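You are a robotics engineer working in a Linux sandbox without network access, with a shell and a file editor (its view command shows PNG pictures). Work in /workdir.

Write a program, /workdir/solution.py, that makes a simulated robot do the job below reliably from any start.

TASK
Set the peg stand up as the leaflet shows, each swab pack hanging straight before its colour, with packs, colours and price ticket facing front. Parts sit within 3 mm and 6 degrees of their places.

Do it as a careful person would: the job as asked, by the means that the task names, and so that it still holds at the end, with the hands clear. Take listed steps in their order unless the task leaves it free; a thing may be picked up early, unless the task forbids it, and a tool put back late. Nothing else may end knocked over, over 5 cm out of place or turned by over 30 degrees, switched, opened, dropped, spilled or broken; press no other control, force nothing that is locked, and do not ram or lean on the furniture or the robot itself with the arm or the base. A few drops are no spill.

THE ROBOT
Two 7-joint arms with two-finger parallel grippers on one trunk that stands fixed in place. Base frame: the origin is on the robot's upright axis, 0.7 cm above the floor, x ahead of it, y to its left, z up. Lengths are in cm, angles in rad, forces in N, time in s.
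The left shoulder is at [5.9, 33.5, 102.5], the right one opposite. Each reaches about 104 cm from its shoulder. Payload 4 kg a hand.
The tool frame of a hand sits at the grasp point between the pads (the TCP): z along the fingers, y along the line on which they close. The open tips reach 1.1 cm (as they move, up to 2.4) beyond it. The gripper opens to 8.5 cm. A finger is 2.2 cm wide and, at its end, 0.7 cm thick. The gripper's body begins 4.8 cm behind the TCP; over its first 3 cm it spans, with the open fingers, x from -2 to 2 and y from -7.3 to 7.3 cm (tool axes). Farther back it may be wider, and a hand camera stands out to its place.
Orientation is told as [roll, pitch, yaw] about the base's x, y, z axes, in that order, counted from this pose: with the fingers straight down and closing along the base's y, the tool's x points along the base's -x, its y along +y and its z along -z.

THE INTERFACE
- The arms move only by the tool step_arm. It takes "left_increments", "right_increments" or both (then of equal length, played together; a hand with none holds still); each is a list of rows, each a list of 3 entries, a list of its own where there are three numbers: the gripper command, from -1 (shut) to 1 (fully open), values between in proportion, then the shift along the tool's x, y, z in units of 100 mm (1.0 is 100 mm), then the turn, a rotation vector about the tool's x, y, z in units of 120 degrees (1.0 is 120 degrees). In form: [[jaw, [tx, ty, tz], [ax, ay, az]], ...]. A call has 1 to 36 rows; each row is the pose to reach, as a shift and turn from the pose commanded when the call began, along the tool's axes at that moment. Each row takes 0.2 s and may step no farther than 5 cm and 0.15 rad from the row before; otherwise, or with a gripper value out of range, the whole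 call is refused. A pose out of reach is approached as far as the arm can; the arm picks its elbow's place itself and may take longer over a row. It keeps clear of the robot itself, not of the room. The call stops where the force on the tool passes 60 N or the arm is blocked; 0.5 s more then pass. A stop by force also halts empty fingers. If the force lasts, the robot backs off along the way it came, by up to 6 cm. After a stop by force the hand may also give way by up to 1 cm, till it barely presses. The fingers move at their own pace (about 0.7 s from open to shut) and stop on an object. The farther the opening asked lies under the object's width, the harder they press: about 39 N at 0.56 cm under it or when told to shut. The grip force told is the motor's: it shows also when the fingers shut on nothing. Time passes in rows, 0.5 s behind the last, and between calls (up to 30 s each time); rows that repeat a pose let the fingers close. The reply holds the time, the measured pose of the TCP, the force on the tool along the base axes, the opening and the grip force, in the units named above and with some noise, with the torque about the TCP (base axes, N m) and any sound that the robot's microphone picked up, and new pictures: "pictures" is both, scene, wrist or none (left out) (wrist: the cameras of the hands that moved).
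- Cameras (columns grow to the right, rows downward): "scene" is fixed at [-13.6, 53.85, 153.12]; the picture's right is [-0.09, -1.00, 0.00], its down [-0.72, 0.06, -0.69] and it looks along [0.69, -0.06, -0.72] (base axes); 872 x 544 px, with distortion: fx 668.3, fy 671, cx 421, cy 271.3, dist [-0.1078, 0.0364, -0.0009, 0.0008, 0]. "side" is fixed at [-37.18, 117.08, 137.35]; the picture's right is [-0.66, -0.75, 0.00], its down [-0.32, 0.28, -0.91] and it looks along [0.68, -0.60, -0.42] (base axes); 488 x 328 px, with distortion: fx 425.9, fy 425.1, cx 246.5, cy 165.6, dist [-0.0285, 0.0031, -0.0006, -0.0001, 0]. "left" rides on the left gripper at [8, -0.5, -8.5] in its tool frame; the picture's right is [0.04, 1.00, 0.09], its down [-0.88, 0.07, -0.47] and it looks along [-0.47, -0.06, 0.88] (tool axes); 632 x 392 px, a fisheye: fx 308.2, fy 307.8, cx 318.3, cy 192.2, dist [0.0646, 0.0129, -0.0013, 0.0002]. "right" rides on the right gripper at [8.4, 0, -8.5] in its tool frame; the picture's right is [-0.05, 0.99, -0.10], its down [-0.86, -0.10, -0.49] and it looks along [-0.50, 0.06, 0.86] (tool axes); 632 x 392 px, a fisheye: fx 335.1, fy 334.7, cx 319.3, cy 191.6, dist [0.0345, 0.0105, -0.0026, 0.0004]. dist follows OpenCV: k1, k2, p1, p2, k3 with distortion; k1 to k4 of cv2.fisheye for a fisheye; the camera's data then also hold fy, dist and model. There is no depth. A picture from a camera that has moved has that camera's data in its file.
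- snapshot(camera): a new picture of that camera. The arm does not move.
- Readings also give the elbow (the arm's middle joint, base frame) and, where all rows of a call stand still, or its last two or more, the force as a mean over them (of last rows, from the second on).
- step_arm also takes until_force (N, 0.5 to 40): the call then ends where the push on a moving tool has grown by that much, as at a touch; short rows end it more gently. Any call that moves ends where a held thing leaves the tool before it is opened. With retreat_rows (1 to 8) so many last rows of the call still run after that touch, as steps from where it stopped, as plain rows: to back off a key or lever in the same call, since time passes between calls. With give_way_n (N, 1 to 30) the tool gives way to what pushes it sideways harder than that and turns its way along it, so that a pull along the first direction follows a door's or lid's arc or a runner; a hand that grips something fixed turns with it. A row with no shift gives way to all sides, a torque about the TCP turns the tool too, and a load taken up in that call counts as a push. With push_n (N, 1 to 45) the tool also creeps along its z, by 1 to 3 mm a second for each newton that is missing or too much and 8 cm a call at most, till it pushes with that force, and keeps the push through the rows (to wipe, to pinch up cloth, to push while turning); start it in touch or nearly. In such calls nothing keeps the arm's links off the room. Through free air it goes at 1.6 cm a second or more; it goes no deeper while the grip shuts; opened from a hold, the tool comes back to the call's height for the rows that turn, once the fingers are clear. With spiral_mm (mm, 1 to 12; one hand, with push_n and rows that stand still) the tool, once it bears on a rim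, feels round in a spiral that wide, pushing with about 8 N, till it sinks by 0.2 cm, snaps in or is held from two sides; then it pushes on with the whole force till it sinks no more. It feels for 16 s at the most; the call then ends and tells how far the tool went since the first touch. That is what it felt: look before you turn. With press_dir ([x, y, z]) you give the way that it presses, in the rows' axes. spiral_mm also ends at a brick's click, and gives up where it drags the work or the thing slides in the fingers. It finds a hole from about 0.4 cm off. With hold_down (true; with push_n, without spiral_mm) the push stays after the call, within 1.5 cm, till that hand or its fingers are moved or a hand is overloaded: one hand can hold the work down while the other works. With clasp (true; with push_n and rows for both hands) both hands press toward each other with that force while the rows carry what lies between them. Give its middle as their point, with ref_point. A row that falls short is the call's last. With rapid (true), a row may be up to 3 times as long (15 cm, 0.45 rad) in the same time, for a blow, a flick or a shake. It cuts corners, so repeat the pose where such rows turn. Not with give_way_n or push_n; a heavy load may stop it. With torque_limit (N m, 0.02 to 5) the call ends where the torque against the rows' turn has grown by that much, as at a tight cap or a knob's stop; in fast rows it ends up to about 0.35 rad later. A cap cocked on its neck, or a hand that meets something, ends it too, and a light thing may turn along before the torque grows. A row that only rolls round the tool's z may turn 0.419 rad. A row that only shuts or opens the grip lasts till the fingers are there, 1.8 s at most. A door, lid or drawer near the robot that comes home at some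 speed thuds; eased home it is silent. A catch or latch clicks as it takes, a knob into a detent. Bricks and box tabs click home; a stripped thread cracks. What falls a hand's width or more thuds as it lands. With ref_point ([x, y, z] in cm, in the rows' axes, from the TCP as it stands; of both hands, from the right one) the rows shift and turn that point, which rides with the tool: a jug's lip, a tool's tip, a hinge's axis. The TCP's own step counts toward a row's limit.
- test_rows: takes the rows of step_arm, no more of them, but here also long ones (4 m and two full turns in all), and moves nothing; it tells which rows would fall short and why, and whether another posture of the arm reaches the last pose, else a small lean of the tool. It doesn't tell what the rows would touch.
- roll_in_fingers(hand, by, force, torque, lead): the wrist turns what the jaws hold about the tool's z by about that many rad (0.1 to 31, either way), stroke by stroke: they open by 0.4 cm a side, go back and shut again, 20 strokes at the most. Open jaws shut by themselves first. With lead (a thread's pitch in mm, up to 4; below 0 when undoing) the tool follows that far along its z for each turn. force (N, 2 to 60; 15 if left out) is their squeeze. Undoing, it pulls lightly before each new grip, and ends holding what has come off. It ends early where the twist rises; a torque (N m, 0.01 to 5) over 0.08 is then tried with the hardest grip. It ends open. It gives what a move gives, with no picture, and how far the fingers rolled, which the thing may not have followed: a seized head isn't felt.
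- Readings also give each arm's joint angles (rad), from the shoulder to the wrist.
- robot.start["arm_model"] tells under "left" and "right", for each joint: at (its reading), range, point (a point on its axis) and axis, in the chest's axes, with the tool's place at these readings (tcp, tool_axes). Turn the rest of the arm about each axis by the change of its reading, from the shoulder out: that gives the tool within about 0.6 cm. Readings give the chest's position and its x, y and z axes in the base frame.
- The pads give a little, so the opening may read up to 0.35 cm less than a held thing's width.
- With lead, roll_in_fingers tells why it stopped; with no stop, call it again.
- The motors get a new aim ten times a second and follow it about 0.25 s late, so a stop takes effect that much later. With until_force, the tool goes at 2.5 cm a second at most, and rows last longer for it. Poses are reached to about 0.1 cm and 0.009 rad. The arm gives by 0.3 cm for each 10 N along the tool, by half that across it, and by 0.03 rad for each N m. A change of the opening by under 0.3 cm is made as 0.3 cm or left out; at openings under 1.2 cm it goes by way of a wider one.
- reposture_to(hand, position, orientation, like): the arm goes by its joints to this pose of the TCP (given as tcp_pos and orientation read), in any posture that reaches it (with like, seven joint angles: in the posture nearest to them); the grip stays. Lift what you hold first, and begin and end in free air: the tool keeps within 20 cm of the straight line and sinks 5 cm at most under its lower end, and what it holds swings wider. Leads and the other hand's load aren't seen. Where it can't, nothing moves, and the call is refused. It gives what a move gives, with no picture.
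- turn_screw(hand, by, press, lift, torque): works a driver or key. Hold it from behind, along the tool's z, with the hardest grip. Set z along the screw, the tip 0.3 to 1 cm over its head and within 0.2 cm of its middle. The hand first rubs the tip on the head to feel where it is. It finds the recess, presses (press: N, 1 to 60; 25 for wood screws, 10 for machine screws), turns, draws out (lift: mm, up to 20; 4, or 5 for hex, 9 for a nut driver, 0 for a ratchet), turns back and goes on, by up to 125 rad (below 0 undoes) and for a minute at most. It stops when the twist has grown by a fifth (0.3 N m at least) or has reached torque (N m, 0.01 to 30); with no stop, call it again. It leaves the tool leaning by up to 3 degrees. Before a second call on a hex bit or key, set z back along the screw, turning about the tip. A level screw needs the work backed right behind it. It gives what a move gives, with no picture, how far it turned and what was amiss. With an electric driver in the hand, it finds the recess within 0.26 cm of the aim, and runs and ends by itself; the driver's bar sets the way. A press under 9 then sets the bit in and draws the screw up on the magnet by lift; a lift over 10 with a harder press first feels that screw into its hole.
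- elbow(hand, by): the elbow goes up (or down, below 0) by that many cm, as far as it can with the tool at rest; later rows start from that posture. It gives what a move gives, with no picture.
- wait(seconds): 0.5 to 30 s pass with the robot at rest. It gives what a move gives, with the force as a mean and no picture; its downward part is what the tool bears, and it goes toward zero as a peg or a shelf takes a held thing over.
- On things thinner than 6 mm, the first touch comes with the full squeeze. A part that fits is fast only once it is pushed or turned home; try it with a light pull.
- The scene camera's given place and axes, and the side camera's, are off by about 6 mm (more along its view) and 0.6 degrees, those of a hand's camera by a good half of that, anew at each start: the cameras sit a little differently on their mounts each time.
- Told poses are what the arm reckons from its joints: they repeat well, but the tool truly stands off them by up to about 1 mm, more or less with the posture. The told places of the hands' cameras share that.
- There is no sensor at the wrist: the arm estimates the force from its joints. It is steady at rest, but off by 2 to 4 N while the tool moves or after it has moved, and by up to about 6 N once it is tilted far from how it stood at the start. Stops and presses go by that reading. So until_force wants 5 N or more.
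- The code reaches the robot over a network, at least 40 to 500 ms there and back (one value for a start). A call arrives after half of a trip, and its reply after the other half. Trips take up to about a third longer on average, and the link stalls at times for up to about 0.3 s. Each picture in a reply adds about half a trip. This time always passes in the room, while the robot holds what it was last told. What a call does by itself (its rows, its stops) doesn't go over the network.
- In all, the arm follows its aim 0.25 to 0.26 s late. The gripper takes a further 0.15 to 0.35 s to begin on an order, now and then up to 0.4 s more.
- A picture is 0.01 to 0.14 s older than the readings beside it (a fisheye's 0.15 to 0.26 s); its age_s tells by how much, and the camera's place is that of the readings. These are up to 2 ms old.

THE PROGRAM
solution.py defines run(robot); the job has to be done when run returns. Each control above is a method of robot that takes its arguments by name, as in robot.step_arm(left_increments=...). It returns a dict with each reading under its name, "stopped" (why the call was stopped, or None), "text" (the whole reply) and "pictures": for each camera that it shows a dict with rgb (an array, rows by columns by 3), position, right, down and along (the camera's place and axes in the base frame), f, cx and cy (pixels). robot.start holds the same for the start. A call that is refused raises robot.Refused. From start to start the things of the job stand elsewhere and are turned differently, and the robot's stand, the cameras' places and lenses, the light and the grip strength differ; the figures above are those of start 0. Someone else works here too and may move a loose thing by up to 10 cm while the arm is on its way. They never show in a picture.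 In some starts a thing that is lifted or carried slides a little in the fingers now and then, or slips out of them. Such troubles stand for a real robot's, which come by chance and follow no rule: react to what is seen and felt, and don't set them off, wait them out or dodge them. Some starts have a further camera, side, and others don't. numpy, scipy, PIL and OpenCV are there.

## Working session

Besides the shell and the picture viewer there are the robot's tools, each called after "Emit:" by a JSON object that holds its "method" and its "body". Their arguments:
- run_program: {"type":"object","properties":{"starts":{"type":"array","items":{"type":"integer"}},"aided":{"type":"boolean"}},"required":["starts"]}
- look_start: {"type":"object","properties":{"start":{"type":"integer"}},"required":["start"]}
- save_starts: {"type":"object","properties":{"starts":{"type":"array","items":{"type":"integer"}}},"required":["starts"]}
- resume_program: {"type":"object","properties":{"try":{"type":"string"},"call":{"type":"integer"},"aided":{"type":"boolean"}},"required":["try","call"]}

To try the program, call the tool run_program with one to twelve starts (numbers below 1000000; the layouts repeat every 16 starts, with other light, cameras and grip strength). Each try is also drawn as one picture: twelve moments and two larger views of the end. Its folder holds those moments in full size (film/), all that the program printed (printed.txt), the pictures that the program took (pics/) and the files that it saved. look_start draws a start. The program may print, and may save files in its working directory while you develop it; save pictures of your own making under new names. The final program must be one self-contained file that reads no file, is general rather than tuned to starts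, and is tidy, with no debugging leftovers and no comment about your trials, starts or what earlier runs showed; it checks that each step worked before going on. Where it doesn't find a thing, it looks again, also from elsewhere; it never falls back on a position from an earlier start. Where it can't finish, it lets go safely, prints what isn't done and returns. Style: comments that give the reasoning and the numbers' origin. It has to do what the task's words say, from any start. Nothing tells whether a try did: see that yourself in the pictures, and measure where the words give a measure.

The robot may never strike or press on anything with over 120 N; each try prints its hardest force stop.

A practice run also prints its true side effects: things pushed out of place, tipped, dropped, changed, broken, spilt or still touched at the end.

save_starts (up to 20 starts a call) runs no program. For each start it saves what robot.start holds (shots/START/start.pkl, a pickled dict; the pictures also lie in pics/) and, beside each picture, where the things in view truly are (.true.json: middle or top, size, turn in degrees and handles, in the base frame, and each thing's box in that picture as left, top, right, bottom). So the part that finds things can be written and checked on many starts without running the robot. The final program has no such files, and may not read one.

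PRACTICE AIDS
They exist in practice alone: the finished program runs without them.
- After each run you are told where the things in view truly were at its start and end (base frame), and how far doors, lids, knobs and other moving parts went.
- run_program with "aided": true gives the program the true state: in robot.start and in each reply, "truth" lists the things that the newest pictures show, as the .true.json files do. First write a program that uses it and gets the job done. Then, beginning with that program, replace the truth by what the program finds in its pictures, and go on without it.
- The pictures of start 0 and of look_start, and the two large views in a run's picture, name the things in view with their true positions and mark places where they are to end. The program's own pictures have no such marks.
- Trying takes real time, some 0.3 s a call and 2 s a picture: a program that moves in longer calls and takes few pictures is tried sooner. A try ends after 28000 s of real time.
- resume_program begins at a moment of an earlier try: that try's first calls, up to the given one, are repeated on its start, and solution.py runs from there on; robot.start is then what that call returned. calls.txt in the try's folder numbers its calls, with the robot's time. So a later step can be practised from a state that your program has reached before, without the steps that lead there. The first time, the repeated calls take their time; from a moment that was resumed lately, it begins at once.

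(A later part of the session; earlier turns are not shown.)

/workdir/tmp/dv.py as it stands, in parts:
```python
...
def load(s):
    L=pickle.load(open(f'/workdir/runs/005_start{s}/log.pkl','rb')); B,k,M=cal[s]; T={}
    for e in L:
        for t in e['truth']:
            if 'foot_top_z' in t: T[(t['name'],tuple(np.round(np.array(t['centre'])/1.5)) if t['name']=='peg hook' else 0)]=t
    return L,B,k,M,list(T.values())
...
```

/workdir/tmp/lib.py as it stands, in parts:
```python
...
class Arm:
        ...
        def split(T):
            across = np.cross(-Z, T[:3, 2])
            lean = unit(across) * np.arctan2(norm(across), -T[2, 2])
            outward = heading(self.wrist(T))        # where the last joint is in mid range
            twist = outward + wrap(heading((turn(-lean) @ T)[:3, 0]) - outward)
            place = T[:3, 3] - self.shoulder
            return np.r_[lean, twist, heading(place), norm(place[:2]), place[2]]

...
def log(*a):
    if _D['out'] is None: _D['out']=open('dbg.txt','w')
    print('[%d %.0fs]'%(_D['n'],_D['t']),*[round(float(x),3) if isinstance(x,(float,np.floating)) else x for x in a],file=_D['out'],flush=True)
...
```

View /workdir/tmp/a.jpg

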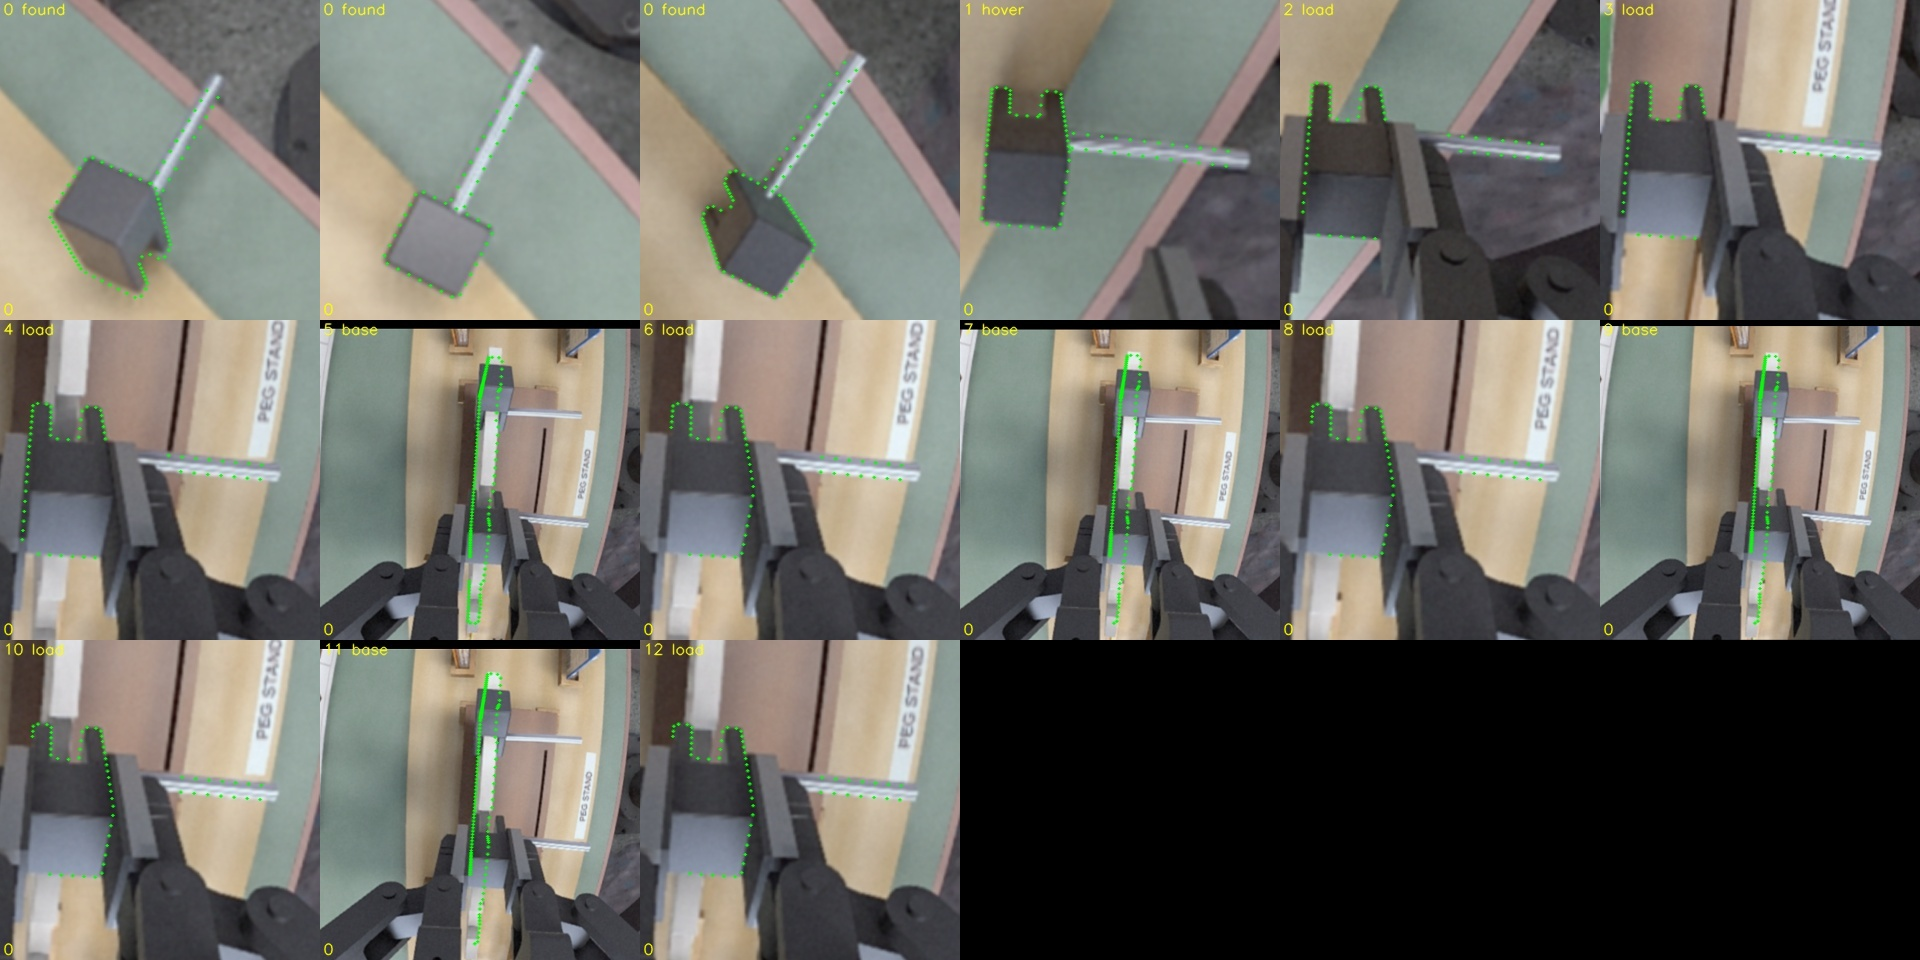

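View /workdir/runs/011_start0/film.png

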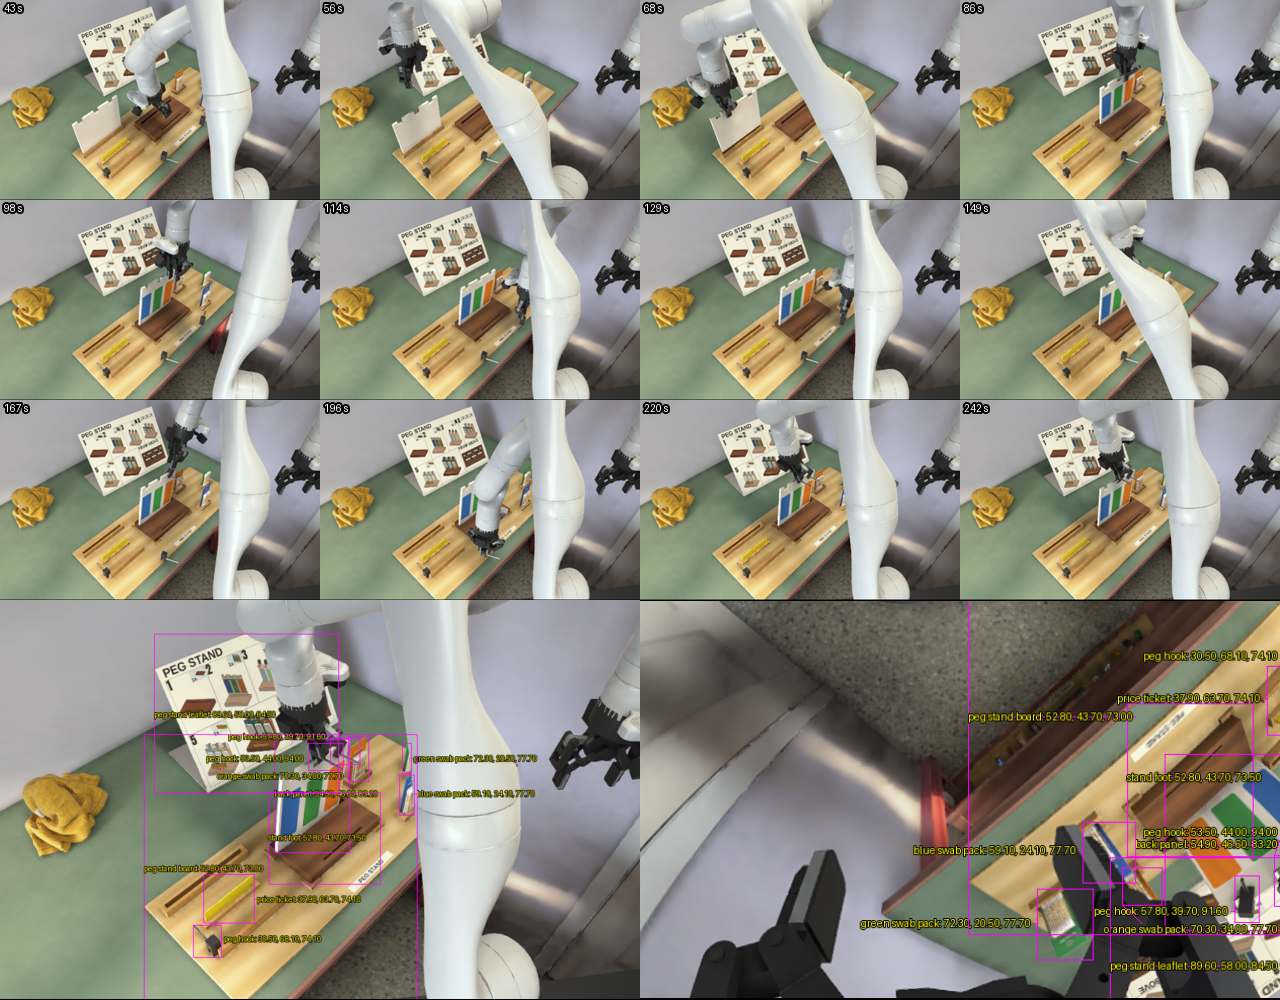

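```bash
cd /workdir && cat > tmp/hist.py <<'E'
import sys,pickle,glob,numpy as np
for d in sorted(glob.glob('/workdir/runs/'+sys.argv[1])):
    last=None
    for e in pickle.load(open(d+'/log.pkl','rb')):
        cur=[(t['centre'],t.get('yaw'),t.get('tilt')) for t in e['truth'] if sys.argv[2] in t['name']]
        if cur and cur!=last: print(d[-10:],e['n'],e['tag'],cur); last=cur
E
python3 tmp/hist.py '01[01]*' panel; sed -n 76,100p runs/011_start0/calls.txt
```

```text
010_start0 27 tour/look_at/inspect/fetch [([43.6, 68.6, 81.6], 131.0, 0)]
010_start0 38 check_load/take/fetch/run [([43.6, 68.6, 84.6], 131.0, 0)]
010_start0 42 check_load/seat/run/run [([55.7, 45.5, 87.2], -49.0, 0)]
010_start0 44 check_load/seat/run/run [([55.5, 45.8, 85.2], -49.0, 3)]
010_start0 50 check_load/seat/run/run [([55.5, 46.0, 82.2], -49.0, 0)]
010_start0 84 check_load/seat/run/run [([55.5, 46.1, 82.2], -49.0, 0)]
010_start0 90 tour/look_at/review/run [([55.4, 46.0, 82.2], -49.0, 0)]
011_start0 98 tour/look_at/inspect/fetch [([55.3, 46.2, 83.2], -49.0, 6)]
011_start0 117 check_load/seat/run/run [([55.0, 46.5, 83.2], -49.0, 7)]
011_start0 121 check_load/seat/run/run [([55.1, 46.5, 83.2], -49.0, 7)]
011_start0 125 check_load/seat/run/run [([55.0, 46.6, 83.2], -49.0, 7)]
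011_start0 129 check_load/seat/run/run [([54.9, 46.6, 83.2], -49.0, 7)]
76 141.9 s snapshot
77 143.1 s step_arm
78 143.3 s snapshot
79 144.4 s step_arm
80 147.8 s step_arm
81 148.9 s step_arm
82 151.0 s step_arm
83 152.9 s step_arm
84 153.1 s snapshot
85 154.8 s step_arm
86 155.8 s step_arm
87 158.4 s step_arm
88 161.6 s reposture_to
89 162.9 s step_arm
90 163.1 s snapshot
91 165.7 s step_arm
92 166.8 s step_arm
93 167.0 s snapshot
94 171.2 s step_arm
95 171.4 s snapshot
96 175.9 s step_arm
97 177.8 s step_arm
98 178.0 s snapshot
99 179.7 s step_arm
100 179.8 s snapshot
```

```bash
cd /workdir && paste runs/010_start0/calls.txt runs/011_start0/calls.txt | sed -n '36,54p;78,86p'; python3 - <<'E'
import cv2,numpy as np,glob
fs=sorted(glob.glob('runs/011_start0/film/*'))[4:10]
ims=[cv2.resize(cv2.imread(f)[160:420,320:580],None,fx=2,fy=2) for f in fs]
for im,f in zip(ims,fs): cv2.putText(im,f[-11:-4],(3,20),0,.7,(0,255,255),2)
cv2.imwrite('tmp/a.jpg',np.vstack([np.hstack(ims[:3]),np.hstack(ims[3:])]))
E
```

```text
36 65.6 s step_arm	36 65.6 s step_arm
37 67.5 s step_arm	37 67.5 s step_arm
38 67.7 s snapshot	38 67.7 s snapshot
39 73.9 s step_arm	39 73.9 s step_arm
40 76.8 s reposture_to	40 76.8 s reposture_to
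41 78.3 s step_arm	41 78.3 s step_arm
42 78.5 s snapshot	42 78.5 s snapshot
43 79.7 s step_arm	43 79.5 s step_arm
44 79.9 s snapshot	44 79.8 s snapshot
45 81.0 s step_arm	45 80.8 s step_arm
46 82.7 s step_arm	46 82.5 s step_arm
47 84.2 s step_arm	47 84.0 s step_arm
48 86.1 s step_arm	48 86.0 s step_arm
49 89.2 s step_arm	49 88.8 s step_arm
50 89.4 s snapshot	50 89.0 s snapshot
51 91.0 s step_arm	51 90.7 s step_arm
52 92.2 s step_arm	52 91.8 s step_arm
53 97.9 s step_arm	53 97.5 s step_arm
54 100.7 s reposture_to	54 100.3 s reposture_to
78 143.5 s snapshot	78 143.3 s snapshot
79 144.6 s step_arm	79 144.4 s step_arm
80 147.9 s step_arm	80 147.8 s step_arm
81 149.0 s step_arm	81 148.9 s step_arm
82 151.1 s step_arm	82 151.0 s step_arm
83 153.8 s step_arm	83 152.9 s step_arm
84 154.0 s snapshot	84 153.1 s snapshot
85 156.1 s step_arm	85 154.8 s step_arm
86 157.2 s step_arm	86 155.8 s step_arm
```

View /workdir/tmp/a.jpg

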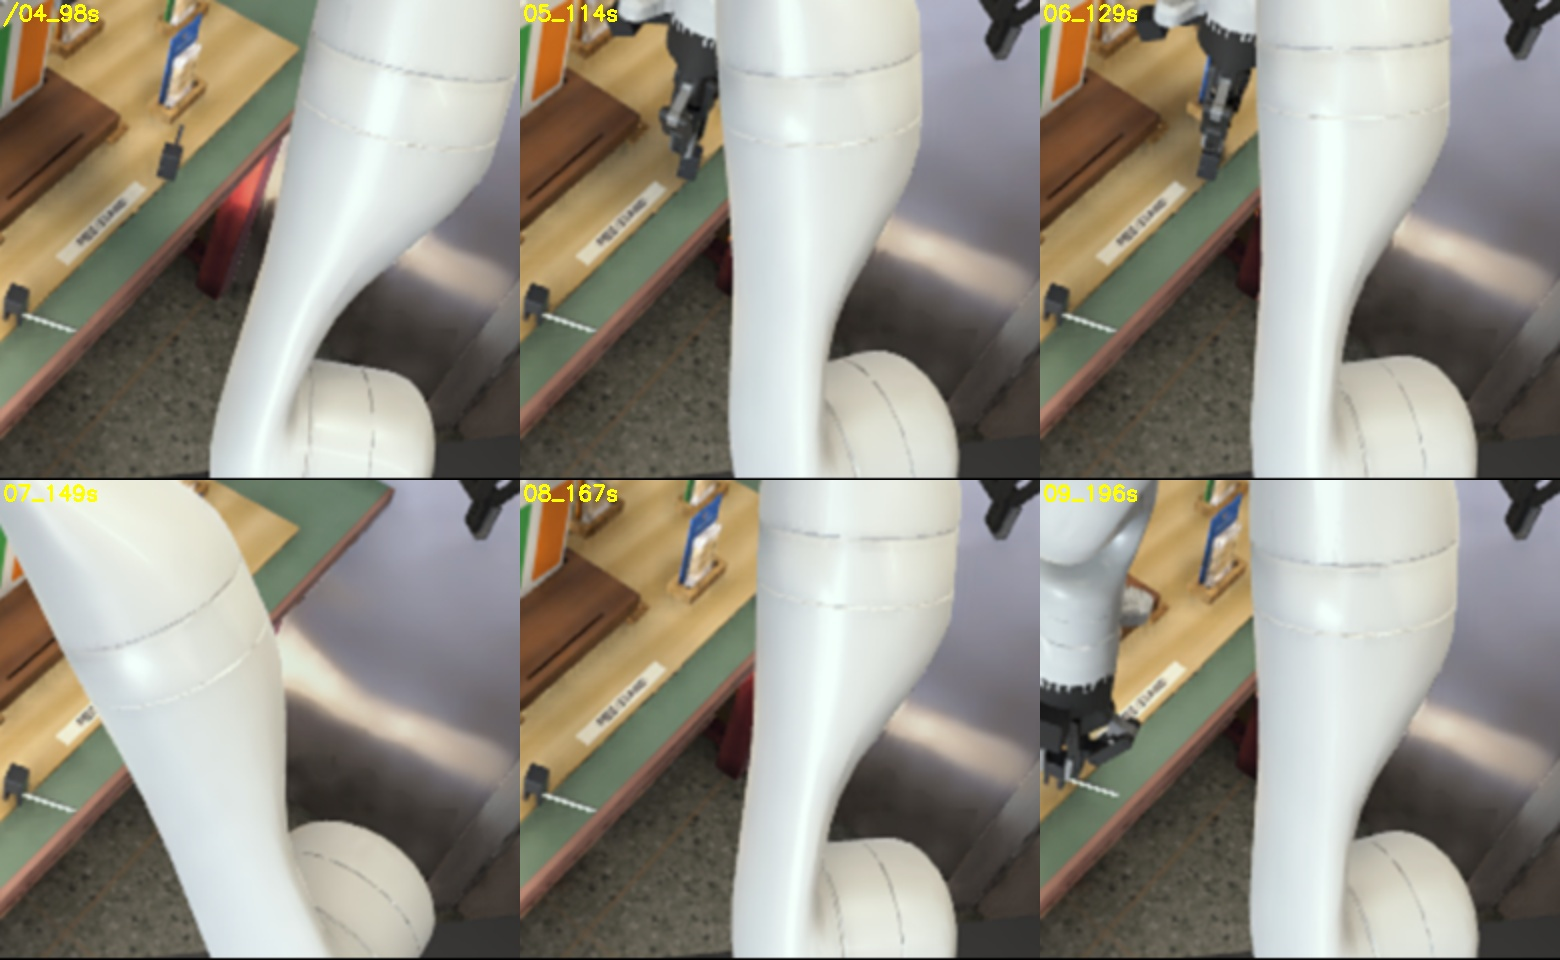

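```bash
cd /workdir && ls runs/010_start0/film; python3 - <<'E'
import cv2,numpy as np,glob
fs=[f for r in ('010','011') for f in sorted(glob.glob(f'runs/{r}_start0/film/*')) if 92<int(f.split('_')[-1][:-5])<131][:8]
ims=[cv2.resize(cv2.imread(f)[110:270,220:380],None,fx=3,fy=3,interpolation=cv2.INTER_CUBIC) for f in fs]
for im,f in zip(ims,fs): cv2.putText(im,f[5:8]+f[-11:-4],(3,20),0,.7,(0,255,255),2)
while len(ims)<8: ims.append(ims[0]*0)
cv2.imwrite('tmp/a.jpg',np.vstack([np.hstack(ims[:4]),np.hstack(ims[4:])]))
E
```

```text
00_0s.png
01_14s.png
02_30s.png
03_49s.png
04_61s.png
05_74s.png
06_86s.png
07_98s.png
08_114s.png
09_141s.png
10_157s.png
11_173s.png
```

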